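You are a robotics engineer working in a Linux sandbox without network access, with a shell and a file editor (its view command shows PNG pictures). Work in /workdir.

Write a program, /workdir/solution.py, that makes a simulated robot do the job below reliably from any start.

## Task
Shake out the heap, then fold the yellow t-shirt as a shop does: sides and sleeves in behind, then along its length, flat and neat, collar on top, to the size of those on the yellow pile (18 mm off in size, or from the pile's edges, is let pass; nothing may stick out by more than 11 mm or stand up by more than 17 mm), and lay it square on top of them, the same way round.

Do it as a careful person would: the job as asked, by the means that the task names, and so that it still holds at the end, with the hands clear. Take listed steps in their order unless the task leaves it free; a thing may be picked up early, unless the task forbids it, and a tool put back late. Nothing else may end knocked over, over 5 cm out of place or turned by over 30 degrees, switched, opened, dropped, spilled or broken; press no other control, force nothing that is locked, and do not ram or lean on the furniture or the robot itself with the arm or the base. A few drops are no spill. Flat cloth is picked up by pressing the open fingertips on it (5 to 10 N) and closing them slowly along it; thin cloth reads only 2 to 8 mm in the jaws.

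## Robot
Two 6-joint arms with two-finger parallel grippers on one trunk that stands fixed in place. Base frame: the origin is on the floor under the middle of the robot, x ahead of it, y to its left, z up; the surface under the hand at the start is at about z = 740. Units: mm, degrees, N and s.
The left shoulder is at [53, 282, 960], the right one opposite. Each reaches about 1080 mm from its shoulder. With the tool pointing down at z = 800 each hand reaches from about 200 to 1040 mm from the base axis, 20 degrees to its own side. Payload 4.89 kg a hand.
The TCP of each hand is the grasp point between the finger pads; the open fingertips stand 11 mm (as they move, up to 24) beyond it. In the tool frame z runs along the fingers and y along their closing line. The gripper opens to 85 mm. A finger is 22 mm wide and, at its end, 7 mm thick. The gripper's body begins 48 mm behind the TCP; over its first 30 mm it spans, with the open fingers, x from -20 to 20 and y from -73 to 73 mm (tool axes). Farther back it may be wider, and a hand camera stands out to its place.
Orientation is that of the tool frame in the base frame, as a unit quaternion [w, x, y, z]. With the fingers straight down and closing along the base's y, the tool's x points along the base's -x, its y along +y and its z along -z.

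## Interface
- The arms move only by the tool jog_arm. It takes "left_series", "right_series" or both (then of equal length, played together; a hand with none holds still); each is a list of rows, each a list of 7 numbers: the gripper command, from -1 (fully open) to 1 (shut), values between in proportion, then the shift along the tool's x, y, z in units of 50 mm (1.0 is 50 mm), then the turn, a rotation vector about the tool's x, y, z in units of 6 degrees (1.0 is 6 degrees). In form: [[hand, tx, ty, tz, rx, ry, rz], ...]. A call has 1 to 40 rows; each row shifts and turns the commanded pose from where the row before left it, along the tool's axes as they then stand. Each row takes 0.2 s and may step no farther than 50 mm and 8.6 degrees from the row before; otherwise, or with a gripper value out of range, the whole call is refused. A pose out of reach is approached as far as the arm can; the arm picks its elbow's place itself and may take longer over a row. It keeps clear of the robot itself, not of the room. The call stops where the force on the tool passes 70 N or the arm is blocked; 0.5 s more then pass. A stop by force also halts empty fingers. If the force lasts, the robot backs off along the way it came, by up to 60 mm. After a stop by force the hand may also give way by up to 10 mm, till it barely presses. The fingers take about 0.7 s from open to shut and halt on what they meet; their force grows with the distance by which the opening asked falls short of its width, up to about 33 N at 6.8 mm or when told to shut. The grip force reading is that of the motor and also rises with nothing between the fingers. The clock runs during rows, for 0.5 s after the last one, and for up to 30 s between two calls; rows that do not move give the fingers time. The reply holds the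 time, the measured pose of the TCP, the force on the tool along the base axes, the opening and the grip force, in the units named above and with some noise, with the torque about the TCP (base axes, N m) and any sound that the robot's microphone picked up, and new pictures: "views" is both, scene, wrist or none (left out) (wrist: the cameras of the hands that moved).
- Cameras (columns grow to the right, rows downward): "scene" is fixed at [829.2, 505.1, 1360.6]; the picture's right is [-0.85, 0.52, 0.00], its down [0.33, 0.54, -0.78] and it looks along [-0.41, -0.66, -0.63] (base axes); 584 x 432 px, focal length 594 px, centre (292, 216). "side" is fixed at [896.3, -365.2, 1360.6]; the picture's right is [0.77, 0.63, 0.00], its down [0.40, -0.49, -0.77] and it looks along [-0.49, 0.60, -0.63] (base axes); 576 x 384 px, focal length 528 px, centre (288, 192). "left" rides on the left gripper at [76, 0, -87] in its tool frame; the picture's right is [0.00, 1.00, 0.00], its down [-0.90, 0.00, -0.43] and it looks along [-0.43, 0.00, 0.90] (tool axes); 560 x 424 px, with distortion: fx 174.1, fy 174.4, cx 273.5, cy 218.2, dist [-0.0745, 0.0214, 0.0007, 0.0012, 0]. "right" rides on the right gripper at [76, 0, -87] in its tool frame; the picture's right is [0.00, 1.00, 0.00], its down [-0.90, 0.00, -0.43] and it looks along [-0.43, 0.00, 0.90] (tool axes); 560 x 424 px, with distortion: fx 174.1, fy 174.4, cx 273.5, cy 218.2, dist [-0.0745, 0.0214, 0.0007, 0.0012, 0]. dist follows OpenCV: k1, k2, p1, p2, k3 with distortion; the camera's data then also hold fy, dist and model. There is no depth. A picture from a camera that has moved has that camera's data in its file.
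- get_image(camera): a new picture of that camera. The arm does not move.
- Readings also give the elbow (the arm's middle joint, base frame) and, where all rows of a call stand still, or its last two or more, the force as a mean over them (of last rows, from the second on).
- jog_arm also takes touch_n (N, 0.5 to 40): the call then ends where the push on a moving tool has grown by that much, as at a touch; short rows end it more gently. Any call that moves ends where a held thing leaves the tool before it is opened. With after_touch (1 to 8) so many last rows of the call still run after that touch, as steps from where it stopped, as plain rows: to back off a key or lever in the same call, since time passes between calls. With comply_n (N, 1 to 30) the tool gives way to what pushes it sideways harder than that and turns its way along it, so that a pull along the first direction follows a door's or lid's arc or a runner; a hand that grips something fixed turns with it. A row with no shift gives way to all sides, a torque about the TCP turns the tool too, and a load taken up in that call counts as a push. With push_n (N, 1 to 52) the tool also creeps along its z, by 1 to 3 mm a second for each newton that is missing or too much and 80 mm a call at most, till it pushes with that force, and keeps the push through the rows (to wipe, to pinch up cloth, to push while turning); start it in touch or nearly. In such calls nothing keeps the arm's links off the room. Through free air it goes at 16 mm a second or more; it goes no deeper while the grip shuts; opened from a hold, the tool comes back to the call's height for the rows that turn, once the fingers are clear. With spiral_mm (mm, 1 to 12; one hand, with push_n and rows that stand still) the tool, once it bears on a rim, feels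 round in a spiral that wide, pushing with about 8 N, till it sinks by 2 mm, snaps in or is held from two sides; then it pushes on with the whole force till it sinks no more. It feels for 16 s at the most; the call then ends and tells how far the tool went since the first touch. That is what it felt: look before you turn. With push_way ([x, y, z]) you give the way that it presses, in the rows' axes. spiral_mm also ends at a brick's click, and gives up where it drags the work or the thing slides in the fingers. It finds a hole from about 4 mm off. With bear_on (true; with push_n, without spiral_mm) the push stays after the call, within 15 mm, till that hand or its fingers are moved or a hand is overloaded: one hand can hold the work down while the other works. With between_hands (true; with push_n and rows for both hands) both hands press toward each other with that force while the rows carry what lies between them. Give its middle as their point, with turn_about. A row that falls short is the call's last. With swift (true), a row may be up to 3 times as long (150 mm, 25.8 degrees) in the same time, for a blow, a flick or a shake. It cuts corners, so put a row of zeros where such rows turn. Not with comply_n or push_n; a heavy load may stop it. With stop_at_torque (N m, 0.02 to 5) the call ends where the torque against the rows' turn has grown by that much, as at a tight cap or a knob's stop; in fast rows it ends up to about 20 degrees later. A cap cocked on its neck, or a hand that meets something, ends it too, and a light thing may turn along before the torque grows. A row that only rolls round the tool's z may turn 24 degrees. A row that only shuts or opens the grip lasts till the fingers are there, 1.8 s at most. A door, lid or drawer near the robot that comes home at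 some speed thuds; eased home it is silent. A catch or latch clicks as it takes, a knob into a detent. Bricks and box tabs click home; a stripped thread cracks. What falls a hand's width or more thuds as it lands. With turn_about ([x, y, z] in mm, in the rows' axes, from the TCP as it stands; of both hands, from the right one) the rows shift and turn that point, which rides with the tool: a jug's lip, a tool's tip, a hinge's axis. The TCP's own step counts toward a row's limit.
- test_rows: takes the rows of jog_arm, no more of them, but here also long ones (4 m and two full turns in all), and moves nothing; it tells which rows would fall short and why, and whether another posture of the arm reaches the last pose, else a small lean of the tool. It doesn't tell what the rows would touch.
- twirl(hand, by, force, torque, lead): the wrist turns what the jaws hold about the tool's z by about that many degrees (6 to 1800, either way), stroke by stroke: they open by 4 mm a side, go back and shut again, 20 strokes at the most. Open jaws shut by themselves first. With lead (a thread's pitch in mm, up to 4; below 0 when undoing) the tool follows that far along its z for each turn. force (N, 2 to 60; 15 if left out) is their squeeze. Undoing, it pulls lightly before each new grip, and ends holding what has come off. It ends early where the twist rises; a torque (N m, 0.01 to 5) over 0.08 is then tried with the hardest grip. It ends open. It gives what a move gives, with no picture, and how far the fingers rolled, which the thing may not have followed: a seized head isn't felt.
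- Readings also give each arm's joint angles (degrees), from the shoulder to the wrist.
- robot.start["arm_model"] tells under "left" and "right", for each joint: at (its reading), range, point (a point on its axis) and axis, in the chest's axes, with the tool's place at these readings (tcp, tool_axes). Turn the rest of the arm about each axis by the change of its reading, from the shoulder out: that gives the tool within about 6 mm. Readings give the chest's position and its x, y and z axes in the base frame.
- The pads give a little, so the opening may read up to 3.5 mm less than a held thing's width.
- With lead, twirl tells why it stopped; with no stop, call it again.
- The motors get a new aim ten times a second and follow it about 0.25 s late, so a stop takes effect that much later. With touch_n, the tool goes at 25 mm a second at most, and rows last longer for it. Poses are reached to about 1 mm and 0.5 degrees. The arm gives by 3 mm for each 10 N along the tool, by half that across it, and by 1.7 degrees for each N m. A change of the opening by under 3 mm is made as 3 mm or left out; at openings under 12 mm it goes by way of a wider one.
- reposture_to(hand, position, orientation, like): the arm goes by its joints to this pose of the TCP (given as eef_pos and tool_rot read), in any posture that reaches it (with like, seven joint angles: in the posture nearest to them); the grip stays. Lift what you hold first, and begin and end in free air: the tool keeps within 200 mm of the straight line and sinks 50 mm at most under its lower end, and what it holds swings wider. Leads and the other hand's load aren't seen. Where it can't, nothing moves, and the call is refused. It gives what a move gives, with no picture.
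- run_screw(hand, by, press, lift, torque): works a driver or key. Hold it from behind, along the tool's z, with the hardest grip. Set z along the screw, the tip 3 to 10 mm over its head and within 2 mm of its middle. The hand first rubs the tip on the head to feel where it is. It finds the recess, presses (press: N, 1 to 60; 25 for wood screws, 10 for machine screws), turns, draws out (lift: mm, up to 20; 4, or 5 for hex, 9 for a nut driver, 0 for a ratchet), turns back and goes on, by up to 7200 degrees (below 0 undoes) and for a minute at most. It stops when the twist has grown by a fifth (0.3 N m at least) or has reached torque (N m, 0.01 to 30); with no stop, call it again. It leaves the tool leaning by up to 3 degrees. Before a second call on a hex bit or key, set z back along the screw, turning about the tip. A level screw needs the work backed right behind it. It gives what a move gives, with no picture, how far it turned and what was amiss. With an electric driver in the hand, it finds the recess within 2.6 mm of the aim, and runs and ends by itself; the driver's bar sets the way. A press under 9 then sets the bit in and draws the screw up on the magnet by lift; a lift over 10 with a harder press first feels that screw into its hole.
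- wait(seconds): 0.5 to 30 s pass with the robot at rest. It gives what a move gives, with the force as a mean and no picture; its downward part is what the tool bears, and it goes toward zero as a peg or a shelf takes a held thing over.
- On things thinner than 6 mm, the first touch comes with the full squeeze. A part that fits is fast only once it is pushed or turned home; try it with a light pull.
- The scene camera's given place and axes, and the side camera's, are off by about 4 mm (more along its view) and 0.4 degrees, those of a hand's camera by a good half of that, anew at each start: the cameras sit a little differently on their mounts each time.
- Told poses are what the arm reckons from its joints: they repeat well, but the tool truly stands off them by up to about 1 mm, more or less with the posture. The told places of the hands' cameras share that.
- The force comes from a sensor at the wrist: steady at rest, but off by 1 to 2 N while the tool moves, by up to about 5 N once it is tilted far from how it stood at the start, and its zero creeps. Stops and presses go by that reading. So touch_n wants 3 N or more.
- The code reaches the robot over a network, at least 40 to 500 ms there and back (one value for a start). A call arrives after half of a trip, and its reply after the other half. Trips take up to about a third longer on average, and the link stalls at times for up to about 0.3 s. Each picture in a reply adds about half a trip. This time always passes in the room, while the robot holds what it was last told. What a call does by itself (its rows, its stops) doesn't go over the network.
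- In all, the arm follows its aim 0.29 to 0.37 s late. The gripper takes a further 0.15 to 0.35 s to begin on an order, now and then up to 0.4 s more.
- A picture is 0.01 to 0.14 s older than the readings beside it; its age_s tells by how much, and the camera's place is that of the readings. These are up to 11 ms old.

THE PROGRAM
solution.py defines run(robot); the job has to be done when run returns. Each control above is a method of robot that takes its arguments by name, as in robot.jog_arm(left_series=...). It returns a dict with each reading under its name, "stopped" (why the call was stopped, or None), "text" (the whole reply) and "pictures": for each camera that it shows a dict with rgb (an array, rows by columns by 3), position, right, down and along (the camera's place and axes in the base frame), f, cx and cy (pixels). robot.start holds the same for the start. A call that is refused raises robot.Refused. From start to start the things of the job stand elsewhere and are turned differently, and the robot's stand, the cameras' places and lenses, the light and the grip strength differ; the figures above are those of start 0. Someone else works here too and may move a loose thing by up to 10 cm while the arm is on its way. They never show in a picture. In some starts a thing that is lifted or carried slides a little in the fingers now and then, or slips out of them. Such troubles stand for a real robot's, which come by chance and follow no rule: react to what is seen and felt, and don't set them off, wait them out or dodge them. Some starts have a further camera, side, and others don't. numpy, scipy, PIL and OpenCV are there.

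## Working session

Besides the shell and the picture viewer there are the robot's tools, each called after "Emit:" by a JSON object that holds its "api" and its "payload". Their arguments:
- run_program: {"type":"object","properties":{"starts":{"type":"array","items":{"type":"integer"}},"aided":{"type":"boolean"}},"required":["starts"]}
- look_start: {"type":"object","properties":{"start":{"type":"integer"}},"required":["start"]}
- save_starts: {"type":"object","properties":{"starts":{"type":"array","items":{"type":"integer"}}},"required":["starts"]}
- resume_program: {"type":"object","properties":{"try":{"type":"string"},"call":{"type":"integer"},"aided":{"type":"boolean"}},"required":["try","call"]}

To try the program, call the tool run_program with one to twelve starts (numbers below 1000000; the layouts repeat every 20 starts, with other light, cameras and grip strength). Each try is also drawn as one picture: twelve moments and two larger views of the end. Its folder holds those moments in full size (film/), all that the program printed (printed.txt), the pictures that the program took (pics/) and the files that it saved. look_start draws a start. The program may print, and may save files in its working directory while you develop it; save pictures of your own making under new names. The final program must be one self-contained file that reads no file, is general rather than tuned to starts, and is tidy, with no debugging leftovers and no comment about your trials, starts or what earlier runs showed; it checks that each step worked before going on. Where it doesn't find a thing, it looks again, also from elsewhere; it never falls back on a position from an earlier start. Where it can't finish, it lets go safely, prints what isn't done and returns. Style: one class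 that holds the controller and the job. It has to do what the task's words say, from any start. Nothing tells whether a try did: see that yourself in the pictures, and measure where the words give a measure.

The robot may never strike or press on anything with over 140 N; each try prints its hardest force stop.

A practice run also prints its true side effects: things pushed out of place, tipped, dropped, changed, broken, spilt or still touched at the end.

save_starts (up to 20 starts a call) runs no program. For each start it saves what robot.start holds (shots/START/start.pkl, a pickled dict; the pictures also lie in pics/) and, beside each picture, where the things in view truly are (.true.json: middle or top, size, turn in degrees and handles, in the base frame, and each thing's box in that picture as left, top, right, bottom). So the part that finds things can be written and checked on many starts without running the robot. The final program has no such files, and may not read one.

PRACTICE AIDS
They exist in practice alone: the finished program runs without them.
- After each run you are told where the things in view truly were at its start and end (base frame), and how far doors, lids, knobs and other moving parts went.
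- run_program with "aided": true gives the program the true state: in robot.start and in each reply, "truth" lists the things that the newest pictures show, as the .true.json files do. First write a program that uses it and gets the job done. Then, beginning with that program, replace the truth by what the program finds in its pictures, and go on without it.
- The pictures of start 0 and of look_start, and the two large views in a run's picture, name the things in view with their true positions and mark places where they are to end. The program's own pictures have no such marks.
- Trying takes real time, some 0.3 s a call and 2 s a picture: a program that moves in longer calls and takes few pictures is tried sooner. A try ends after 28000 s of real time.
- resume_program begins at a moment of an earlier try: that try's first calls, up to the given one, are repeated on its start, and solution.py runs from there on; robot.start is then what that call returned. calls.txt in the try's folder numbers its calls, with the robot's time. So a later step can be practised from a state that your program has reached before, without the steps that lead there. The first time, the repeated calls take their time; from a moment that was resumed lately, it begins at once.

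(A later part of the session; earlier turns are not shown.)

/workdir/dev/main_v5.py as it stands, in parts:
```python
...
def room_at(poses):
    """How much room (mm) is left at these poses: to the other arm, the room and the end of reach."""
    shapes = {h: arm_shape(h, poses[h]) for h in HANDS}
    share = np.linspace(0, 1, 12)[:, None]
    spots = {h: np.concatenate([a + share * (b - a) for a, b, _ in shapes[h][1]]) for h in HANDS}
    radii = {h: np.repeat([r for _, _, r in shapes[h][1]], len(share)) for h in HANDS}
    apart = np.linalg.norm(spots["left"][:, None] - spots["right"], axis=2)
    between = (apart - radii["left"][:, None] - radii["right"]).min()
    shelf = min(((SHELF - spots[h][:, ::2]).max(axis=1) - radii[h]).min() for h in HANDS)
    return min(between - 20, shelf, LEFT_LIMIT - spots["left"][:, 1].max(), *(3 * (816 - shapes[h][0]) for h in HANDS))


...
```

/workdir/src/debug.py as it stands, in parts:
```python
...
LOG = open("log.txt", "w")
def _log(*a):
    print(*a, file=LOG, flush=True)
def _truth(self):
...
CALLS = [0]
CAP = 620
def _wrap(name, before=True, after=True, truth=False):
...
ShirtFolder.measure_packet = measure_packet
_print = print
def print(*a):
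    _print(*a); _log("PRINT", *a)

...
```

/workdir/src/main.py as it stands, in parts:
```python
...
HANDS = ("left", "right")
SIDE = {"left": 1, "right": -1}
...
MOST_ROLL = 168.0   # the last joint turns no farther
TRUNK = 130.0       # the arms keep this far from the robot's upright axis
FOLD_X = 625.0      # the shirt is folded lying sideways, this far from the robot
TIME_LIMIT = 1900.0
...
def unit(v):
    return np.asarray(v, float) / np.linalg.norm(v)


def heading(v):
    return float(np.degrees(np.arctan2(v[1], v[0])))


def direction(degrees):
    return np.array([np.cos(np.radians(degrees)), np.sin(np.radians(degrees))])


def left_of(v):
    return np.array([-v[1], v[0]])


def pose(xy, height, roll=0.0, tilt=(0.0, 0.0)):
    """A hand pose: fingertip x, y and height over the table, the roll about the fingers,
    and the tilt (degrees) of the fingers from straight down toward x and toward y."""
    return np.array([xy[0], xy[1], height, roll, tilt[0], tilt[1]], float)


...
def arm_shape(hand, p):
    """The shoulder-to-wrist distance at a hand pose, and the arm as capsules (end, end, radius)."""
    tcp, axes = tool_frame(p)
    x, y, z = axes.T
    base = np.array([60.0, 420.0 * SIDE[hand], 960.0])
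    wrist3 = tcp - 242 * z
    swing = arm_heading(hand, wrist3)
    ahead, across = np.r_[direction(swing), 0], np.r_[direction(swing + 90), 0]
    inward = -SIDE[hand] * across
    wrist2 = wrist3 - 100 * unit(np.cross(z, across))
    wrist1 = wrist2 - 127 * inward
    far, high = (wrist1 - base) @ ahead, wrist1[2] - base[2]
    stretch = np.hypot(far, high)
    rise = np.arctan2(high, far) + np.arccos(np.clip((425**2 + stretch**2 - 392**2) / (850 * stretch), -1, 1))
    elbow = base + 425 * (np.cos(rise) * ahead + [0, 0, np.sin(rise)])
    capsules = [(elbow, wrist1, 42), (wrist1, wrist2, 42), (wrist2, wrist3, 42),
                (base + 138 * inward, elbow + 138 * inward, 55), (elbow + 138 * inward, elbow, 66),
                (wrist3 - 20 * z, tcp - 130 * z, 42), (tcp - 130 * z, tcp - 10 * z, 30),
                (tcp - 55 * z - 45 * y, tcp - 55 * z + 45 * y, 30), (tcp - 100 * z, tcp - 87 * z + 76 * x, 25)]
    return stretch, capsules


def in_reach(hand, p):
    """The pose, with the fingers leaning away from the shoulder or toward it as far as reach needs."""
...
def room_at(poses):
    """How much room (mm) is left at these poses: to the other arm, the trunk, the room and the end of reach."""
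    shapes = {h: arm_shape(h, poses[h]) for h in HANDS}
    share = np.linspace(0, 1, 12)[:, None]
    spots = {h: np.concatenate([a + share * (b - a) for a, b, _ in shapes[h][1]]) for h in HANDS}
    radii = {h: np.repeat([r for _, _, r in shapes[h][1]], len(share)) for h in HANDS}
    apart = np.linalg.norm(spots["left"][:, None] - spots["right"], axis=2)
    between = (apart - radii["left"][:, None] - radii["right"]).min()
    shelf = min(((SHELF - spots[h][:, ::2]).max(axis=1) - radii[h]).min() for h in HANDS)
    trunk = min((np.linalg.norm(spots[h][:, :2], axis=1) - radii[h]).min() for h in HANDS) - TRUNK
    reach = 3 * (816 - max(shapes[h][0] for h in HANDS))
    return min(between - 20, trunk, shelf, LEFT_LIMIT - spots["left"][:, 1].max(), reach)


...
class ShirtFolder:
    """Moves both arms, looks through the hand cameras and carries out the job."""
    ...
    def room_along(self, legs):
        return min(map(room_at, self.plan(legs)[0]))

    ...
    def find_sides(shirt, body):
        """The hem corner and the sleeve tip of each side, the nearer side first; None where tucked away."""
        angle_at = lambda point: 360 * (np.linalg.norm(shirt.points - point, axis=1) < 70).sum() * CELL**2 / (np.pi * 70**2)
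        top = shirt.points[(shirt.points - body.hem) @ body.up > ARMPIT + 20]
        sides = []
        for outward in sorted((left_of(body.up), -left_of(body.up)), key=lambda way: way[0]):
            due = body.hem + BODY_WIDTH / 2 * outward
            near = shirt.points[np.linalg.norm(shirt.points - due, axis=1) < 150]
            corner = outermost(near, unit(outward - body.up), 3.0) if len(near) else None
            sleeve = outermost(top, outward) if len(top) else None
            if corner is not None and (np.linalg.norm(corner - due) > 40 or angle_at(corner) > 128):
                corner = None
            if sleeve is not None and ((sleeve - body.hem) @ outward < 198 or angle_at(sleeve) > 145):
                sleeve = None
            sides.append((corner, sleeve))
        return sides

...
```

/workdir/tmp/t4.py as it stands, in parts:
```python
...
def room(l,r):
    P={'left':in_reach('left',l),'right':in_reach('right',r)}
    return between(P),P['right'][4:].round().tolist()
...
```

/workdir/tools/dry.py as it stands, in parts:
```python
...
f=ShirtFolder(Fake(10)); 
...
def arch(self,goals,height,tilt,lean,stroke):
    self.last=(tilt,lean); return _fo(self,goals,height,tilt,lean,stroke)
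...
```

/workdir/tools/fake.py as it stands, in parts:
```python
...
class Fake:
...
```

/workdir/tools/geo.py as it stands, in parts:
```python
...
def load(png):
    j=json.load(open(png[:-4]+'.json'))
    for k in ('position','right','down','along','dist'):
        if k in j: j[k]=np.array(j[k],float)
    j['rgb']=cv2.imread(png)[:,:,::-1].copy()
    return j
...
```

```bash
cd /workdir && python - <<'EOF'
s=open('src/main.py').read()
s=s.replace("TRUNK = 130.0       # the arms keep this far from the robot's upright axis\n","")
s=s.replace('''    trunk = min((np.linalg.norm(spots[h][:, :2], axis=1) - radii[h]).min() for h in HANDS) - TRUNK
''','')
s=s.replace("min(between - 20, trunk, shelf,","min(between - 20, shelf,")
s=s.replace("to the other arm, the trunk, the room and the end of reach","to the other arm, the room and the end of reach")
s=s.replace('''    """The shoulder-to-wrist distance at a hand pose, and the arm as capsules (end, end, radius)."""''','''    """How far the arm is stretched at a hand pose, and the arm as capsules (end, end, radius).
    A wrist that stands close over its shoulder counts as drawn in."""''')
s=s.replace("    return stretch, capsules\n","    return min(stretch, 1.3 * far) if far < 200 else stretch, capsules\n")
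open('src/main.py','w').write(s)
EOF
python tools/dry.py 11 0 16 2>&1 | grep -v "^   [0-9]* s" | cut -c1-170 > tmp/dry.txt; grep -c . tmp/dry.txt; grep -v "^== \(side\|open\)" tmp/dry.txt | head -230
```

```text
181
################ layout 11 clear -80.0 lane 185.0
== far
== trail corner 1
== trail corner -1
1.0 [625. 401.] -90.00000000000001 False True [6044. 5920.]
== sleeves -90
1.0 [625. -82.] 90.0 False True [6112. 6028.]
== sleeves 90
1.0 [837. 185.] 180.0 False False [6028. 5984.]
== sleeves 180
1.0 [368. 185.] 0.0 False False [5976. 6056.]
== sleeves 0
#### fold (600, 410.0) -82
    (50, 0)
    (50, 0)
== length
    (43, 10)
== stack
== stack
#### fold (660, 410.0) -98
    (50, 0)
    (50, 0)
== length
    (55, 10)
== stack
== stack
#### fold (600, -80.0) 82
    (50, 0)
    (50, 0)
== length
  room 5 (24, 0, 5) {'left': [737.0, 340.0, 28.0, -9.0, -27.0, -11.0], 'right': [586.0, 363.0, 28.0, -9.0, 23.0, -18.0]}
  room 15 (35, 3, 5) {'left': [745.0, 396.0, 128.0, -9.0, -27.0, -11.0], 'right': [594.0, 418.0, 128.0, -9.0, 23.0, -18.0]}
    (15, 15)
== stack
  room 5 (25, 4, 5) {'left': [820.0, 405.0, 250.0, 0.0, 0.0, 0.0], 'right': [620.0, 145.0, 250.0, 0.0, 0.0, 0.0]}
  room -3 (16, 0, 5) {'left': [600.0, 136.0, 310.0, -90.0, 0.0, -12.0], 'right': [600.0, -16.0, 310.0, 90.0, 0.0, 12.0]}
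== stack
  room -3 (16, 0, 5) {'left': [600.0, 136.0, 310.0, -90.0, 0.0, -12.0], 'right': [600.0, -16.0, 310.0, 90.0, 0.0, 12.0]}
#### fold (660, -80.0) 98
    (50, 0)
    (50, 0)
== length
  room 7 (27, 3, 2) {'left': [666.0, 418.0, 128.0, 9.0, -23.0, -18.0], 'right': [515.0, 396.0, 128.0, 9.0, 27.0, -11.0]}
    (15, 15)
== stack
  room 19 (39, 3, 2) {'left': [780.0, 405.0, 250.0, 0.0, 0.0, 0.0], 'right': [580.0, 145.0, 250.0, 0.0, 0.0, 0.0]}
== stack
== off pile
################ layout 0 clear -80.0 lane 185.0
== far
== trail corner 1
== trail corner -1
1.0 [625. 401.] -90.00000000000001 False True [6044. 5920.]
== sleeves -90
1.0 [625. -82.] 90.0 False True [6112. 6028.]
== sleeves 90
1.0 [837. 185.] 180.0 False False [6028. 5984.]
== sleeves 180
1.0 [368. 185.] 0.0 False False [5976. 6056.]
== sleeves 0
#### fold (600, 410.0) -82
    (50, 0)
    (50, 0)
== length
    (43, 10)
== stack
== stack
#### fold (660, 410.0) -98
    (50, 0)
    (50, 0)
== length
    (55, 10)
== stack
== stack
#### fold (600, -80.0) 82
    (50, 0)
    (50, 0)
== length
  room 5 (24, 0, 5) {'left': [737.0, 340.0, 28.0, -9.0, -27.0, -11.0], 'right': [586.0, 363.0, 28.0, -9.0, 23.0, -18.0]}
  room 15 (35, 3, 5) {'left': [745.0, 396.0, 128.0, -9.0, -27.0, -11.0], 'right': [594.0, 418.0, 128.0, -9.0, 23.0, -18.0]}
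    (15, 15)
== stack
  room 5 (25, 4, 5) {'left': [820.0, 405.0, 250.0, 0.0, 0.0, 0.0], 'right': [620.0, 145.0, 250.0, 0.0, 0.0, 0.0]}
  room -3 (16, 0, 5) {'left': [600.0, 136.0, 310.0, -90.0, 0.0, -12.0], 'right': [600.0, -16.0, 310.0, 90.0, 0.0, 12.0]}
== stack
  room -3 (16, 0, 5) {'left': [600.0, 136.0, 310.0, -90.0, 0.0, -12.0], 'right': [600.0, -16.0, 310.0, 90.0, 0.0, 12.0]}
#### fold (660, -80.0) 98
    (50, 0)
    (50, 0)
== length
  room 7 (27, 3, 2) {'left': [666.0, 418.0, 128.0, 9.0, -23.0, -18.0], 'right': [515.0, 396.0, 128.0, 9.0, 27.0, -11.0]}
    (15, 15)
== stack
  room 19 (39, 3, 2) {'left': [780.0, 405.0, 250.0, 0.0, 0.0, 0.0], 'right': [580.0, 145.0, 250.0, 0.0, 0.0, 0.0]}
== stack
== off pile
################ layout 16 clear -80.0 lane 185.0
== far
== trail corner 1
== trail corner -1
1.0 [625. 401.] -90.00000000000001 False True [6044. 5920.]
== sleeves -90
1.0 [625. -82.] 90.0 False True [6112. 6028.]
== sleeves 90
1.0 [837. 185.] 180.0 False False [6028. 5984.]
== sleeves 180
1.0 [368. 185.] 0.0 False False [5976. 6056.]
== sleeves 0
#### fold (600, 410.0) -82
    (50, 0)
    (50, 0)
== length
    (43, 10)
== stack
== stack
#### fold (660, 410.0) -98
    (50, 0)
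    (50, 0)
== length
    (55, 10)
== stack
== stack
#### fold (600, -80.0) 82
    (50, 0)
    (50, 0)
== length
  room 5 (24, 0, 5) {'left': [737.0, 340.0, 28.0, -9.0, -27.0, -11.0], 'right': [586.0, 363.0, 28.0, -9.0, 23.0, -18.0]}
  room 15 (35, 3, 5) {'left': [745.0, 396.0, 128.0, -9.0, -27.0, -11.0], 'right': [594.0, 418.0, 128.0, -9.0, 23.0, -18.0]}
    (15, 15)
== stack
  room 5 (25, 4, 5) {'left': [820.0, 405.0, 250.0, 0.0, 0.0, 0.0], 'right': [620.0, 145.0, 250.0, 0.0, 0.0, 0.0]}
  room -3 (16, 0, 5) {'left': [600.0, 136.0, 310.0, -90.0, 0.0, -12.0], 'right': [600.0, -16.0, 310.0, 90.0, 0.0, 12.0]}
== stack
  room -3 (16, 0, 5) {'left': [600.0, 136.0, 310.0, -90.0, 0.0, -12.0], 'right': [600.0, -16.0, 310.0, 90.0, 0.0, 12.0]}
#### fold (660, -80.0) 98
    (50, 0)
    (50, 0)
== length
  room 7 (27, 3, 2) {'left': [666.0, 418.0, 128.0, 9.0, -23.0, -18.0], 'right': [515.0, 396.0, 128.0, 9.0, 27.0, -11.0]}
    (15, 15)
== stack
  room 19 (39, 3, 2) {'left': [780.0, 405.0, 250.0, 0.0, 0.0, 0.0], 'right': [580.0, 145.0, 250.0, 0.0, 0.0, 0.0]}
== stack
== off pile
  room 20 (456, 4, 4) {'right': [450.0, 130.0, 590.0, 90.0, 0.0, 0.0]}
```

```bash
cd /workdir && cat > tmp/swap.py <<'EOF'
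import sys; sys.path.insert(0,'/workdir/tools')
from dry import *
for hemy,turn in ((-80,88),(-20,88),(-80,95),(410,-92),(490,-92)):
  for x in (605,640):
    up=direction(turn); ahead=-up; hem=np.array([x,hemy],float); away=left_of(ahead)*np.sign(left_of(ahead)[0])
    for far in HANDS:
      best=[]
      for rolls in ((0,0),(0,180),(180,0),(180,180),(0,-180),(-180,0)):
        res=[]
        for lean in (0,10,20):
          pts={h:hem+(75 if h==far else -75)*away+20*up for h in HANDS}
          apart=unit(pts['left']-pts['right'])
          spots={h:pose(pts[h],0,heading(away)+r,-9*ahead-SIDE[h]*lean*apart) for h,r in zip(HANDS,rolls)}
          if any(abs(in_reach(h,p)[3]-p[3])>10 for h,p in spots.items()): continue
          r0=room_at({h:in_reach(h,p) for h,p in spots.items()})
          f.aim=spots
          for tilt in (55,30):
            for ml in (0,12):
              legs=f.arch({h:pts[h]+440*up for h in HANDS},28,tilt,ml,48)
              r=min(room_at({h:in_reach(h,l[h]) for h in HANDS}) for l in legs)
              res.append((tilt,round(min(r,r0)),lean,ml))
        if res: best.append((rolls,[max(q for q in res if q[0]==t)[1:] for t in (55,30)]))
      print(hemy,turn,x,'far:',far,sorted(best,key=lambda b:-b[1][0][0])[:2])
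EOF
python tmp/swap.py
```

```text
-80 88 605 far: left [((0, 0), [(-99, 0, 0), (-25, 10, 0)]), ((0, 180), [(-99, 0, 0), (-28, 20, 0)])]
-80 88 605 far: right [((0, 0), [(-50, 20, 12), (25, 20, 12)]), ((0, 180), [(-50, 20, 12), (25, 20, 12)])]
-80 88 640 far: left [((0, 0), [(-102, 0, 0), (-28, 10, 0)]), ((0, 180), [(-102, 0, 0), (-30, 20, 0)])]
-80 88 640 far: right [((0, 0), [(-56, 20, 12), (16, 20, 12)]), ((0, 180), [(-56, 20, 12), (16, 20, 12)])]
-20 88 605 far: left [((0, 0), [(-151, 0, 0), (-70, 0, 0)]), ((0, 180), [(-151, 0, 0), (-70, 0, 0)])]
-20 88 605 far: right [((0, 0), [(-104, 20, 12), (-102, 20, 0)]), ((0, 180), [(-104, 20, 12), (-102, 20, 0)])]
-20 88 640 far: left [((0, 0), [(-154, 0, 0), (-74, 0, 0)]), ((0, 180), [(-154, 0, 0), (-74, 0, 0)])]
-20 88 640 far: right [((0, 0), [(-165, 20, 12), (-162, 20, 0)]), ((0, 180), [(-165, 20, 12), (-162, 20, 0)])]
-80 95 605 far: left [((0, 0), [(-93, 0, 0), (-28, 10, 0)]), ((0, 180), [(-93, 0, 0), (-32, 10, 0)])]
-80 95 605 far: right [((0, 0), [(-17, 20, 12), (30, 20, 12)]), ((0, 180), [(-17, 20, 12), (39, 20, 12)])]
-80 95 640 far: left [((0, 0), [(-97, 0, 0), (-31, 10, 0)]), ((0, 180), [(-97, 0, 0), (-32, 10, 0)])]
-80 95 640 far: right [((0, 0), [(-17, 20, 12), (21, 20, 12)]), ((0, 180), [(-17, 20, 12), (39, 20, 12)])]
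410 -92 605 far: left [((180, 0), [(39, 20, 0), (39, 20, 0)]), ((0, 0), [(35, 20, 12), (39, 20, 0)])]
410 -92 605 far: right [((0, 180), [(39, 20, 0), (40, 10, 12)]), ((180, 180), [(39, 20, 0), (39, 20, 0)])]
410 -92 640 far: left [((180, 0), [(40, 20, 0), (39, 20, 0)]), ((0, 0), [(19, 20, 12), (39, 20, 0)])]
410 -92 640 far: right [((0, 180), [(39, 20, 0), (40, 10, 12)]), ((180, 180), [(34, 20, 0), (34, 20, 0)])]
490 -92 605 far: left [((0, 0), [(24, 10, 12), (22, 20, 0)]), ((180, 0), [(24, 10, 12), (22, 20, 0)])]
490 -92 605 far: right [((0, 0), [(-65, 10, 12), (-65, 10, 12)]), ((0, 180), [(-65, 10, 12), (-65, 10, 12)])]
490 -92 640 far: left [((0, 0), [(22, 10, 12), (22, 10, 12)]), ((180, 0), [(22, 10, 12), (22, 10, 12)])]
490 -92 640 far: right [((0, 0), [(-123, 10, 12), (-123, 10, 12)]), ((0, 180), [(-123, 10, 12), (-123, 10, 12)])]
```

```bash
cd /workdir && python - <<'EOF'
s=open('src/main.py').read()
s=s.replace('''        """The hem corner and the sleeve tip of each side, the nearer side first; None where tucked away."""''','''        """The hem corner and the sleeve tip of each side; None where tucked away. Turned over by the
        first side, the shirt has its collar to the right, where the arms have more room."""''')
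s=s.replace("for outward in sorted((left_of(body.up), -left_of(body.up)), key=lambda way: way[0]):","for outward in (-left_of(body.up), left_of(body.up)):")
open('src/main.py','w').write(s)
d=open('src/debug.py').read()
d=d.replace("CAP = 620","CAP = 520")
d=d.replace("_print = print\n",'''_arch = ShirtFolder.arch
def arch(self, goals, height, tilt, lean, stroke):
    legs = _arch(self, goals, height, tilt, lean, stroke)
    self.arches = getattr(self, "arches", []) + [(tilt, lean, legs)]
    return legs
ShirtFolder.arch = arch
_roomy = ShirtFolder.roomy
def roomy(self, choices, enough=12.0):
    self.arches = []
    legs = _roomy(self, choices, enough)
    for tilt, lean, l in self.arches:
        if l is legs: _log("   ARCH tilt", tilt, "lean", lean, "room %.0f" % self.room_along(legs))
    return legs
ShirtFolder.roomy = roomy
_print = print
''')
open('src/debug.py','w').write(d)
EOF
cp src/main.py dev/main_v6.py; cat src/main.py src/debug.py > solution.py; python -c "
import ast;ast.parse(open('solution.py').read())"; python -m pyflakes solution.py 2>/dev/null | head; python tools/dry.py 13 2>&1 | grep -v "^   [0-9]* s" | cut -c1-170 | grep -v "^== \(side\|open\)" | head -70
```

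```text
################ layout 13 clear -17.0 lane 223.0
== far
== trail corner 1
== trail corner -1
1.0 [625. 473.] -90.00000000000001 False True [6020. 6072.]
== sleeves -90
1.0 [625. -18.] 90.0 False True [6092. 6012.]
== sleeves 90
1.0 [837. 223.] 180.0 False False [5952. 6072.]
== sleeves 180
1.0 [368. 223.] 0.0 False False [6064. 5992.]
== sleeves 0
#### fold (600, 473.0) -82
    (50, 0)
    (50, 0)
== length
  room 8 (66, 3, 2) {'left': [678.0, 469.0, 8.0, 8.0, -19.0, -12.0], 'right': [527.0, 446.0, 8.0, 8.0, 21.0, -6.0]}
    (55, 0)
== stack
== stack
#### fold (660, 473.0) -98
    (50, 0)
    (50, 0)
== length
    (55, 0)
== stack
== stack
#### fold (600, -17.0) 82
    (50, 0)
    (50, 0)
== length
  room -3 (17, 0, 5) {'left': [736.0, 402.0, 28.0, -8.0, -27.0, -11.0], 'right': [585.0, 423.0, 28.0, -8.0, 23.0, -18.0]}
  room 13 (34, 3, 5) {'left': [744.0, 458.0, 128.0, -8.0, -27.0, -11.0], 'right': [593.0, 479.0, 128.0, -8.0, 23.0, -18.0]}
    (15, 15)
== stack
  room -2 (18, 4, 5) {'left': [820.0, 468.0, 250.0, 0.0, 0.0, 0.0], 'right': [620.0, 208.0, 250.0, 0.0, 0.0, 0.0]}
  room -2 (17, 0, 5) {'left': [600.0, 136.0, 310.0, -90.0, 0.0, -12.0], 'right': [600.0, -16.0, 310.0, 90.0, 0.0, 12.0]}
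== stack
  room -2 (17, 0, 5) {'left': [600.0, 136.0, 310.0, -90.0, 0.0, -12.0], 'right': [600.0, -16.0, 310.0, 90.0, 0.0, 12.0]}
#### fold (660, -17.0) 98
    (50, 0)
    (50, 0)
== length
  room -25 (26, 3, 2) {'left': [667.0, 479.0, 128.0, 8.0, -23.0, -18.0], 'right': [516.0, 458.0, 128.0, 8.0, 27.0, -11.0]}
  ERR there is no room for the next move
    (15, 15)
== stack
== stack
== off pile
```

Emit:
{"api": "run_program", "payload": {"starts": [60,61,62,63,64,65,66,67,71,73,74,76], "aided": true}}

```text
start 60: the program crashed; ended at 0 s after 0 calls; force stops 0; side effects: none; picture: runs/024_start60/film.png
truly, at the start (base frame, mm): yellow t-shirt middle [477.0, 110.0, 775.0], its own corners (two of the hem, then the upper outer ends) [[396.0, 115.0, 742.0], [472.0, 133.0, 741.0], [494.0, 12.0, 741.0], [416.0, 183.0, 744.0]], the middle of its top edge [568.0, 57.0, 741.0], 17% lying open; folded yellow t-shirt middle [452.0, -319.0, 775.0], turned -102.0 degrees; folded yellow t-shirt middle [462.0, -322.0, 754.0], turned -105.0 degrees; t-shirt tray middle [458.0, -317.0, 746.0], turned -103.0 degrees
truly, at the end (base frame, mm): yellow t-shirt middle [477.0, 110.0, 775.0], its own corners (two of the hem, then the upper outer ends) [[396.0, 115.0, 742.0], [472.0, 133.0, 741.0], [494.0, 12.0, 741.0], [416.0, 183.0, 744.0]], the middle of its top edge [568.0, 57.0, 741.0], 17% lying open; folded yellow t-shirt middle [452.0, -319.0, 775.0], turned -102.0 degrees; folded yellow t-shirt middle [462.0, -322.0, 754.0], turned -105.0 degrees; t-shirt tray middle [458.0, -317.0, 746.0], turned -103.0 degrees
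Traceback (most recent call last):
  File "solution.py", line 1059, in run
    _log("variant", v + 1, "drag", f.drag)
    ~~~~^^^^^^^^^^^^^^^^^^^^^^^^^^^^^^^^^^
  File "solution.py", line 977, in _log
    print(*a, file=LOG, flush=True)
    ~~~~~^^^^^^^^^^^^^^^^^^^^^^^^^^
TypeError: print() got an unexpected keyword argument 'file'

start 61: the program crashed; ended at 0 s after 0 calls; force stops 0; side effects: none; picture: runs/024_start61/film.png
truly, at the start (base frame, mm): yellow t-shirt middle [477.0, 60.0, 775.0], its own corners (two of the hem, then the upper outer ends) [[396.0, 65.0, 742.0], [472.0, 83.0, 741.0], [494.0, -38.0, 741.0], [416.0, 133.0, 744.0]], the middle of its top edge [568.0, 7.0, 741.0], 17% lying open; folded yellow t-shirt middle [464.0, -292.0, 775.0], turned -114.0 degrees; folded yellow t-shirt middle [474.0, -288.0, 754.0], turned -116.0 degrees; t-shirt tray middle [470.0, -292.0, 746.0], turned -115.0 degrees
truly, at the end (base frame, mm): yellow t-shirt middle [477.0, 60.0, 775.0], its own corners (two of the hem, then the upper outer ends) [[396.0, 65.0, 742.0], [472.0, 83.0, 741.0], [494.0, -38.0, 741.0], [416.0, 133.0, 744.0]], the middle of its top edge [568.0, 7.0, 741.0], 17% lying open; folded yellow t-shirt middle [464.0, -292.0, 775.0], turned -114.0 degrees; folded yellow t-shirt middle [474.0, -288.0, 754.0], turned -116.0 degrees; t-shirt tray middle [470.0, -292.0, 746.0], turned -115.0 degrees
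Traceback (most recent call last):
  File "solution.py", line 1059, in run
    _log("variant", v + 1, "drag", f.drag)
    ~~~~^^^^^^^^^^^^^^^^^^^^^^^^^^^^^^^^^^
  File "solution.py", line 977, in _log
    print(*a, file=LOG, flush=True)
    ~~~~~^^^^^^^^^^^^^^^^^^^^^^^^^^
TypeError: print() got an unexpected keyword argument 'file'

start 62: the program crashed; ended at 0 s after 0 calls; force stops 0; side effects: none; picture: runs/024_start62/film.png
truly, at the start (base frame, mm): yellow t-shirt middle [609.0, 140.0, 775.0], its own corners (two of the hem, then the upper outer ends) [[690.0, 135.0, 742.0], [614.0, 117.0, 741.0], [592.0, 238.0, 741.0], [670.0, 67.0, 744.0]], the middle of its top edge [518.0, 193.0, 741.0], 17% lying open; folded yellow t-shirt middle [607.0, -213.0, 775.0], turned -110.0 degrees; folded yellow t-shirt middle [617.0, -211.0, 754.0], turned -112.0 degrees; t-shirt tray middle [613.0, -212.0, 746.0], turned -111.0 degrees
truly, at the end (base frame, mm): yellow t-shirt middle [609.0, 140.0, 775.0], its own corners (two of the hem, then the upper outer ends) [[690.0, 135.0, 742.0], [614.0, 117.0, 741.0], [592.0, 238.0, 741.0], [670.0, 67.0, 744.0]], the middle of its top edge [518.0, 193.0, 741.0], 17% lying open; folded yellow t-shirt middle [607.0, -213.0, 775.0], turned -110.0 degrees; folded yellow t-shirt middle [617.0, -211.0, 754.0], turned -112.0 degrees; t-shirt tray middle [613.0, -212.0, 746.0], turned -111.0 degrees
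Traceback (most recent call last):
  File "solution.py", line 1059, in run
    _log("variant", v + 1, "drag", f.drag)
    ~~~~^^^^^^^^^^^^^^^^^^^^^^^^^^^^^^^^^^
  File "solution.py", line 977, in _log
    print(*a, file=LOG, flush=True)
    ~~~~~^^^^^^^^^^^^^^^^^^^^^^^^^^
TypeError: print() got an unexpected keyword argument 'file'

start 63: the program crashed; ended at 0 s after 0 calls; force stops 0; side effects: none; picture: runs/024_start63/film.png
truly, at the start (base frame, mm): yellow t-shirt middle [609.0, 40.0, 775.0], its own corners (two of the hem, then the upper outer ends) [[690.0, 36.0, 742.0], [614.0, 17.0, 741.0], [592.0, 138.0, 741.0], [670.0, -33.0, 744.0]], the middle of its top edge [518.0, 93.0, 741.0], 17% lying open; folded yellow t-shirt middle [592.0, -295.0, 775.0], turned -111.0 degrees; folded yellow t-shirt middle [602.0, -292.0, 754.0], turned -113.0 degrees; t-shirt tray middle [598.0, -294.0, 746.0], turned -112.0 degrees
truly, at the end (base frame, mm): yellow t-shirt middle [609.0, 40.0, 775.0], its own corners (two of the hem, then the upper outer ends) [[690.0, 36.0, 742.0], [614.0, 17.0, 741.0], [592.0, 138.0, 741.0], [670.0, -33.0, 744.0]], the middle of its top edge [518.0, 93.0, 741.0], 17% lying open; folded yellow t-shirt middle [592.0, -295.0, 775.0], turned -111.0 degrees; folded yellow t-shirt middle [602.0, -292.0, 754.0], turned -113.0 degrees; t-shirt tray middle [598.0, -294.0, 746.0], turned -112.0 degrees
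Traceback (most recent call last):
  File "solution.py", line 1059, in run
    _log("variant", v + 1, "drag", f.drag)
    ~~~~^^^^^^^^^^^^^^^^^^^^^^^^^^^^^^^^^^
  File "solution.py", line 977, in _log
    print(*a, file=LOG, flush=True)
    ~~~~~^^^^^^^^^^^^^^^^^^^^^^^^^^
TypeError: print() got an unexpected keyword argument 'file'

start 64: the program crashed; ended at 0 s after 0 calls; force stops 0; side effects: none; picture: runs/024_start64/film.png
truly, at the start (base frame, mm): yellow t-shirt middle [577.0, 60.0, 775.0], its own corners (two of the hem, then the upper outer ends) [[496.0, 65.0, 742.0], [572.0, 83.0, 741.0], [594.0, -38.0, 741.0], [516.0, 133.0, 744.0]], the middle of its top edge [668.0, 7.0, 741.0], 17% lying open; folded yellow t-shirt middle [563.0, -413.0, 775.0], turned -83.0 degrees; folded yellow t-shirt middle [576.0, -403.0, 754.0], turned -86.0 degrees; t-shirt tray middle [569.0, -409.0, 746.0], turned -85.0 degrees
truly, at the end (base frame, mm): yellow t-shirt middle [577.0, 60.0, 775.0], its own corners (two of the hem, then the upper outer ends) [[496.0, 65.0, 742.0], [572.0, 83.0, 741.0], [594.0, -38.0, 741.0], [516.0, 133.0, 744.0]], the middle of its top edge [668.0, 7.0, 741.0], 17% lying open; folded yellow t-shirt middle [563.0, -413.0, 775.0], turned -83.0 degrees; folded yellow t-shirt middle [576.0, -403.0, 754.0], turned -86.0 degrees; t-shirt tray middle [569.0, -409.0, 746.0], turned -85.0 degrees
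Traceback (most recent call last):
  File "solution.py", line 1059, in run
    _log("variant", v + 1, "drag", f.drag)
    ~~~~^^^^^^^^^^^^^^^^^^^^^^^^^^^^^^^^^^
  File "solution.py", line 977, in _log
    print(*a, file=LOG, flush=True)
    ~~~~~^^^^^^^^^^^^^^^^^^^^^^^^^^
TypeError: print() got an unexpected keyword argument 'file'

start 65: the program crashed; ended at 0 s after 0 calls; force stops 0; side effects: none; picture: runs/024_start65/film.png
truly, at the start (base frame, mm): yellow t-shirt middle [577.0, 160.0, 775.0], its own corners (two of the hem, then the upper outer ends) [[496.0, 165.0, 742.0], [572.0, 183.0, 741.0], [594.0, 62.0, 741.0], [516.0, 233.0, 744.0]], the middle of its top edge [668.0, 107.0, 741.0], 17% lying open; folded yellow t-shirt middle [536.0, -289.0, 775.0], turned -80.0 degrees; folded yellow t-shirt middle [547.0, -277.0, 754.0], turned -83.0 degrees; t-shirt tray middle [541.0, -286.0, 746.0], turned -82.0 degrees
truly, at the end (base frame, mm): yellow t-shirt middle [577.0, 160.0, 775.0], its own corners (two of the hem, then the upper outer ends) [[496.0, 165.0, 742.0], [572.0, 183.0, 741.0], [594.0, 62.0, 741.0], [516.0, 233.0, 744.0]], the middle of its top edge [668.0, 107.0, 741.0], 17% lying open; folded yellow t-shirt middle [536.0, -289.0, 775.0], turned -80.0 degrees; folded yellow t-shirt middle [547.0, -277.0, 754.0], turned -83.0 degrees; t-shirt tray middle [541.0, -286.0, 746.0], turned -82.0 degrees
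Traceback (most recent call last):
  File "solution.py", line 1059, in run
    _log("variant", v + 1, "drag", f.drag)
    ~~~~^^^^^^^^^^^^^^^^^^^^^^^^^^^^^^^^^^
  File "solution.py", line 977, in _log
    print(*a, file=LOG, flush=True)
    ~~~~~^^^^^^^^^^^^^^^^^^^^^^^^^^
TypeError: print() got an unexpected keyword argument 'file'

start 66: the program crashed; ended at 0 s after 0 calls; force stops 0; side effects: none; picture: runs/024_start66/film.png
truly, at the start (base frame, mm): yellow t-shirt middle [577.0, 60.0, 775.0], its own corners (two of the hem, then the upper outer ends) [[496.0, 65.0, 742.0], [572.0, 83.0, 741.0], [594.0, -38.0, 741.0], [516.0, 133.0, 744.0]], the middle of its top edge [668.0, 7.0, 741.0], 17% lying open; folded yellow t-shirt middle [562.0, -319.0, 775.0], turned -69.0 degrees; folded yellow t-shirt middle [571.0, -308.0, 754.0], turned -71.0 degrees; t-shirt tray middle [566.0, -315.0, 746.0], turned -70.0 degrees
truly, at the end (base frame, mm): yellow t-shirt middle [577.0, 60.0, 775.0], its own corners (two of the hem, then the upper outer ends) [[496.0, 65.0, 742.0], [572.0, 83.0, 741.0], [594.0, -38.0, 741.0], [516.0, 133.0, 744.0]], the middle of its top edge [668.0, 7.0, 741.0], 17% lying open; folded yellow t-shirt middle [562.0, -319.0, 775.0], turned -69.0 degrees; folded yellow t-shirt middle [571.0, -308.0, 754.0], turned -71.0 degrees; t-shirt tray middle [566.0, -315.0, 746.0], turned -70.0 degrees
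Traceback (most recent call last):
  File "solution.py", line 1059, in run
    _log("variant", v + 1, "drag", f.drag)
    ~~~~^^^^^^^^^^^^^^^^^^^^^^^^^^^^^^^^^^
  File "solution.py", line 977, in _log
    print(*a, file=LOG, flush=True)
    ~~~~~^^^^^^^^^^^^^^^^^^^^^^^^^^
TypeError: print() got an unexpected keyword argument 'file'

start 67: the program crashed; ended at 0 s after 0 calls; force stops 0; side effects: none; picture: runs/024_start67/film.png
truly, at the start (base frame, mm): yellow t-shirt middle [509.0, 40.0, 775.0], its own corners (two of the hem, then the upper outer ends) [[590.0, 35.0, 742.0], [514.0, 17.0, 741.0], [492.0, 138.0, 741.0], [570.0, -33.0, 744.0]], the middle of its top edge [418.0, 93.0, 741.0], 17% lying open; folded yellow t-shirt middle [487.0, -304.0, 775.0], turned -105.0 degrees; folded yellow t-shirt middle [497.0, -305.0, 754.0], turned -108.0 degrees; t-shirt tray middle [493.0, -303.0, 746.0], turned -107.0 degrees
truly, at the end (base frame, mm): yellow t-shirt middle [509.0, 40.0, 775.0], its own corners (two of the hem, then the upper outer ends) [[590.0, 35.0, 742.0], [514.0, 17.0, 741.0], [492.0, 138.0, 741.0], [570.0, -33.0, 744.0]], the middle of its top edge [418.0, 93.0, 741.0], 17% lying open; folded yellow t-shirt middle [487.0, -304.0, 775.0], turned -105.0 degrees; folded yellow t-shirt middle [497.0, -305.0, 754.0], turned -108.0 degrees; t-shirt tray middle [493.0, -303.0, 746.0], turned -107.0 degrees
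Traceback (most recent call last):
  File "solution.py", line 1059, in run
    _log("variant", v + 1, "drag", f.drag)
    ~~~~^^^^^^^^^^^^^^^^^^^^^^^^^^^^^^^^^^
  File "solution.py", line 977, in _log
    print(*a, file=LOG, flush=True)
    ~~~~~^^^^^^^^^^^^^^^^^^^^^^^^^^
TypeError: print() got an unexpected keyword argument 'file'

start 71: the program crashed; ended at 0 s after 0 calls; force stops 0; side effects: none; picture: runs/024_start71/film.png
truly, at the start (base frame, mm): yellow t-shirt middle [459.0, 40.0, 775.0], its own corners (two of the hem, then the upper outer ends) [[540.0, 35.0, 742.0], [464.0, 17.0, 741.0], [442.0, 138.0, 741.0], [520.0, -33.0, 744.0]], the middle of its top edge [368.0, 93.0, 741.0], 17% lying open; folded yellow t-shirt middle [436.0, -336.0, 775.0], turned -74.0 degrees; folded yellow t-shirt middle [445.0, -323.0, 754.0], turned -77.0 degrees; t-shirt tray middle [440.0, -332.0, 746.0], turned -76.0 degrees
truly, at the end (base frame, mm): yellow t-shirt middle [459.0, 40.0, 775.0], its own corners (two of the hem, then the upper outer ends) [[540.0, 35.0, 742.0], [464.0, 17.0, 741.0], [442.0, 138.0, 741.0], [520.0, -33.0, 744.0]], the middle of its top edge [368.0, 93.0, 741.0], 17% lying open; folded yellow t-shirt middle [436.0, -336.0, 775.0], turned -74.0 degrees; folded yellow t-shirt middle [445.0, -323.0, 754.0], turned -77.0 degrees; t-shirt tray middle [440.0, -332.0, 746.0], turned -76.0 degrees
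Traceback (most recent call last):
  File "solution.py", line 1059, in run
    _log("variant", v + 1, "drag", f.drag)
    ~~~~^^^^^^^^^^^^^^^^^^^^^^^^^^^^^^^^^^
  File "solution.py", line 977, in _log
    print(*a, file=LOG, flush=True)
    ~~~~~^^^^^^^^^^^^^^^^^^^^^^^^^^
TypeError: print() got an unexpected keyword argument 'file'

start 73: the program crashed; ended at 0 s after 0 calls; force stops 0; side effects: none; picture: runs/024_start73/film.png
truly, at the start (base frame, mm): yellow t-shirt middle [559.0, 140.0, 775.0], its own corners (two of the hem, then the upper outer ends) [[640.0, 135.0, 742.0], [564.0, 117.0, 741.0], [542.0, 238.0, 741.0], [620.0, 67.0, 744.0]], the middle of its top edge [468.0, 193.0, 741.0], 17% lying open; folded yellow t-shirt middle [562.0, -200.0, 775.0], turned -98.0 degrees; folded yellow t-shirt middle [571.0, -204.0, 754.0], turned -101.0 degrees; t-shirt tray middle [567.0, -198.0, 746.0], turned -99.0 degrees
truly, at the end (base frame, mm): yellow t-shirt middle [559.0, 140.0, 775.0], its own corners (two of the hem, then the upper outer ends) [[640.0, 135.0, 742.0], [564.0, 117.0, 741.0], [542.0, 238.0, 741.0], [620.0, 67.0, 744.0]], the middle of its top edge [468.0, 193.0, 741.0], 17% lying open; folded yellow t-shirt middle [562.0, -200.0, 775.0], turned -98.0 degrees; folded yellow t-shirt middle [571.0, -204.0, 754.0], turned -101.0 degrees; t-shirt tray middle [567.0, -198.0, 746.0], turned -99.0 degrees
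Traceback (most recent call last):
  File "solution.py", line 1059, in run
    _log("variant", v + 1, "drag", f.drag)
    ~~~~^^^^^^^^^^^^^^^^^^^^^^^^^^^^^^^^^^
  File "solution.py", line 977, in _log
    print(*a, file=LOG, flush=True)
    ~~~~~^^^^^^^^^^^^^^^^^^^^^^^^^^
TypeError: print() got an unexpected keyword argument 'file'

start 74: the program crashed; ended at 0 s after 0 calls; force stops 0; side effects: none; picture: runs/024_start74/film.png
truly, at the start (base frame, mm): yellow t-shirt middle [559.0, 140.0, 775.0], its own corners (two of the hem, then the upper outer ends) [[640.0, 135.0, 742.0], [564.0, 117.0, 741.0], [542.0, 238.0, 741.0], [620.0, 67.0, 744.0]], the middle of its top edge [468.0, 193.0, 741.0], 17% lying open; folded yellow t-shirt middle [555.0, -209.0, 775.0], turned -113.0 degrees; folded yellow t-shirt middle [565.0, -206.0, 754.0], turned -115.0 degrees; t-shirt tray middle [561.0, -209.0, 746.0], turned -114.0 degrees
truly, at the end (base frame, mm): yellow t-shirt middle [559.0, 140.0, 775.0], its own corners (two of the hem, then the upper outer ends) [[640.0, 135.0, 742.0], [564.0, 117.0, 741.0], [542.0, 238.0, 741.0], [620.0, 67.0, 744.0]], the middle of its top edge [468.0, 193.0, 741.0], 17% lying open; folded yellow t-shirt middle [555.0, -209.0, 775.0], turned -113.0 degrees; folded yellow t-shirt middle [565.0, -206.0, 754.0], turned -115.0 degrees; t-shirt tray middle [561.0, -209.0, 746.0], turned -114.0 degrees
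Traceback (most recent call last):
  File "solution.py", line 1059, in run
    _log("variant", v + 1, "drag", f.drag)
    ~~~~^^^^^^^^^^^^^^^^^^^^^^^^^^^^^^^^^^
  File "solution.py", line 977, in _log
    print(*a, file=LOG, flush=True)
    ~~~~~^^^^^^^^^^^^^^^^^^^^^^^^^^
TypeError: print() got an unexpected keyword argument 'file'

start 76: the program crashed; ended at 0 s after 0 calls; force stops 0; side effects: none; picture: runs/024_start76/film.png
truly, at the start (base frame, mm): yellow t-shirt middle [627.0, 60.0, 775.0], its own corners (two of the hem, then the upper outer ends) [[546.0, 65.0, 742.0], [622.0, 83.0, 741.0], [644.0, -38.0, 741.0], [566.0, 133.0, 744.0]], the middle of its top edge [718.0, 7.0, 741.0], 17% lying open; folded yellow t-shirt middle [598.0, -388.0, 775.0], turned -102.0 degrees; folded yellow t-shirt middle [608.0, -391.0, 754.0], turned -105.0 degrees; t-shirt tray middle [604.0, -387.0, 746.0], turned -103.0 degrees
truly, at the end (base frame, mm): yellow t-shirt middle [627.0, 60.0, 775.0], its own corners (two of the hem, then the upper outer ends) [[546.0, 65.0, 742.0], [622.0, 83.0, 741.0], [644.0, -38.0, 741.0], [566.0, 133.0, 744.0]], the middle of its top edge [718.0, 7.0, 741.0], 17% lying open; folded yellow t-shirt middle [598.0, -388.0, 775.0], turned -102.0 degrees; folded yellow t-shirt middle [608.0, -391.0, 754.0], turned -105.0 degrees; t-shirt tray middle [604.0, -387.0, 746.0], turned -103.0 degrees
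Traceback (most recent call last):
  File "solution.py", line 1059, in run
    _log("variant", v + 1, "drag", f.drag)
    ~~~~^^^^^^^^^^^^^^^^^^^^^^^^^^^^^^^^^^
  File "solution.py", line 977, in _log
    print(*a, file=LOG, flush=True)
    ~~~~~^^^^^^^^^^^^^^^^^^^^^^^^^^
TypeError: print() got an unexpected keyword argument 'file'
```

```bash
cd /workdir && python - <<'EOF'
d=open('src/debug.py').read()
d=d.replace("_print = print\n","")
d=d.replace('def _log(*a):\n    print(*a','_print = print\ndef _log(*a):\n    _print(*a')
open('src/debug.py','w').write(d)
EOF
cat src/main.py src/debug.py > solution.py
cat > tools/smoke.py <<'EOF'
"""Runs solution.py on a kinematic fake that replays the pictures of an earlier run."""
import sys,glob,os,runpy; sys.path.insert(0,'/workdir/tools')
from fake import *
import geo
run=sys.argv[1]; Q={h:[p for p in sorted(glob.glob(f'/workdir/runs/{run}/pics/*_{h}.png')) if not os.path.basename(p).startswith('000')] for h in ('left','right')}
class F(Fake):
    def jog_arm(s,**k):
        r=Fake.jog_arm(s,**k); r['text']=''
        if k.get('views')=='wrist':
            if not all(Q.values()): raise TimeoutError('pics')
            r['pictures']={h:geo.load(Q[h].pop(0)) for h in Q if h+'_series' in k}
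        return r
os.chdir('/workdir/tmp'); runpy.run_path('/workdir/solution.py')['run'](F(0))
EOF
python tools/smoke.py 022_start41 2>&1 | tail; cut -c1-200 tmp/log.txt | tail -42
```

```text
Setback: an edge of the cloth is not where it should be.
CAP pics
[t=165 c50] < measure_flat {'collar': [666.0, 322.0], 'ahead': [0.01, -1.0], 'lengths': [432.0, 415.0, 434.0], 'widths': [346.0, 323.0], 'slant': -0.97, 'sleeves': [1248.0, 7148.0]} 
[t=165 c50] < find_sides [[[807.0, -108.0], [885.0, 247.0]], [None, [399.0, 213.0]]] 
[t=165 c50] < lies_ready False 
[t=165 c50] > turn_over [[807.0, -108.0], [885.0, 247.0]] {'scoop': True}
[t=165 c50] > take_by_sleeves [[[[807.0, -108.0], [885.0, 247.0]], [None, [399.0, 213.0]]]] 
[t=175 c52] < pinch True w 6 6 aim [864.0, 243.0, 8.0] [422.0, 211.0, 8.0] 
[t=181 c54] < stretch None w 6 6 aim [500.0, 455.0, 380.0] [500.0, -85.0, 380.0] 
[t=193 c58] < find_shirt {} 
[t=193 c58] < find_body {'fit': 0.89, 'hem': [452.0, 221.0], 'up': [0.99, -0.1], 'face_up': False} 
[t=193 c58] < measure_flat {'collar': [789.0, 14.0], 'ahead': [-0.73, 0.69], 'lengths': [393.0, 453.0, 348.0], 'widths': [345.0, 343.0], 'slant': 36.37, 'sleeves': [860.0, 8068.0]} 
[t=193 c58] < find_sides [[[441.0, 54.0], [766.0, -81.0]], [[468.0, 383.0], [786.0, 425.0]]] 
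[t=193 c58] < lies_ready False 
[t=193 c58] > turn_over [[441.0, 54.0], [766.0, -81.0]] {'scoop': True}
[t=201 c60] < pinch True w 6 6 aim [463.0, 81.0, 8.0] [770.0, -46.0, 8.0] 
[t=207 c62] < stretch None w 6 6 aim [500.0, 361.0, 550.0] [500.0, 9.0, 550.0] 
[t=222 c66] < find_shirt {} 
[t=222 c66] < find_body {'fit': 0.96, 'hem': [622.0, 410.0], 'up': [-0.05, -1.0], 'face_up': True} 
[t=222 c66] < measure_flat {'collar': [584.0, -50.0], 'ahead': [0.09, 1.0], 'lengths': [471.0, 462.0, 451.0], 'widths': [345.0, 340.0], 'slant': -1.74, 'sleeves': [7660.0, 5980.0]} 
[t=222 c66] < find_sides [[[451.0, 405.0], [327.0, 81.0]], [[792.0, 402.0], [847.0, 51.0]]] 
[t=222 c66] < lies_ready False 
[t=222 c66] > turn_over [[451.0, 405.0], [327.0, 81.0]] {'scoop': True}
[t=229 c68] < pinch True w 6 6 aim [480.0, 386.0, 8.0] [362.0, 77.0, 8.0] 
[t=234 c70] < stretch None w 6 6 aim [500.0, 361.0, 550.0] [500.0, 9.0, 550.0] 
[t=249 c74] < find_shirt {} 
[t=249 c74] < find_body {'fit': 0.98, 'hem': [652.0, 433.0], 'up': [-0.05, -1.0], 'face_up': False} 
[t=249 c74] < measure_flat {'collar': [623.0, -42.0], 'ahead': [0.06, 1.0], 'lengths': [476.0, 477.0, 478.0], 'widths': [352.0, 347.0], 'slant': 0.87, 'sleeves': [7224.0, 8160.0]} 
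[t=249 c74] < find_sides [[[486.0, 444.0], [367.0, 95.0]], [[800.0, 418.0], [897.0, 60.0]]] 
[t=249 c74] < lies_ready True 
[t=249 c74] > fold_side [1] 
[t=250 c75] < find_shirt {} 
[t=257 c77] < pinch True w 6 6 aim [591.0, 415.0, 8.0] [567.0, 88.0, 8.0] 
   ARCH tilt 38 lean 0 room 77
[t=262 c79] > fold_side [-1] 
[t=265 c80] < find_shirt {} 
[t=272 c82] < pinch True w 6 6 aim [723.0, 405.0, 8.0] [702.0, 88.0, 8.0] 
   ARCH tilt 50 lean 0 room 39
[t=277 c84] > fold_length [] 
[t=281 c85] < look_at_folded {} 
PRINT Setback: an edge of the cloth is not where it should be.
[t=281 c85] > let_go [] 
PRINT CAP pics
END t=282 None
```

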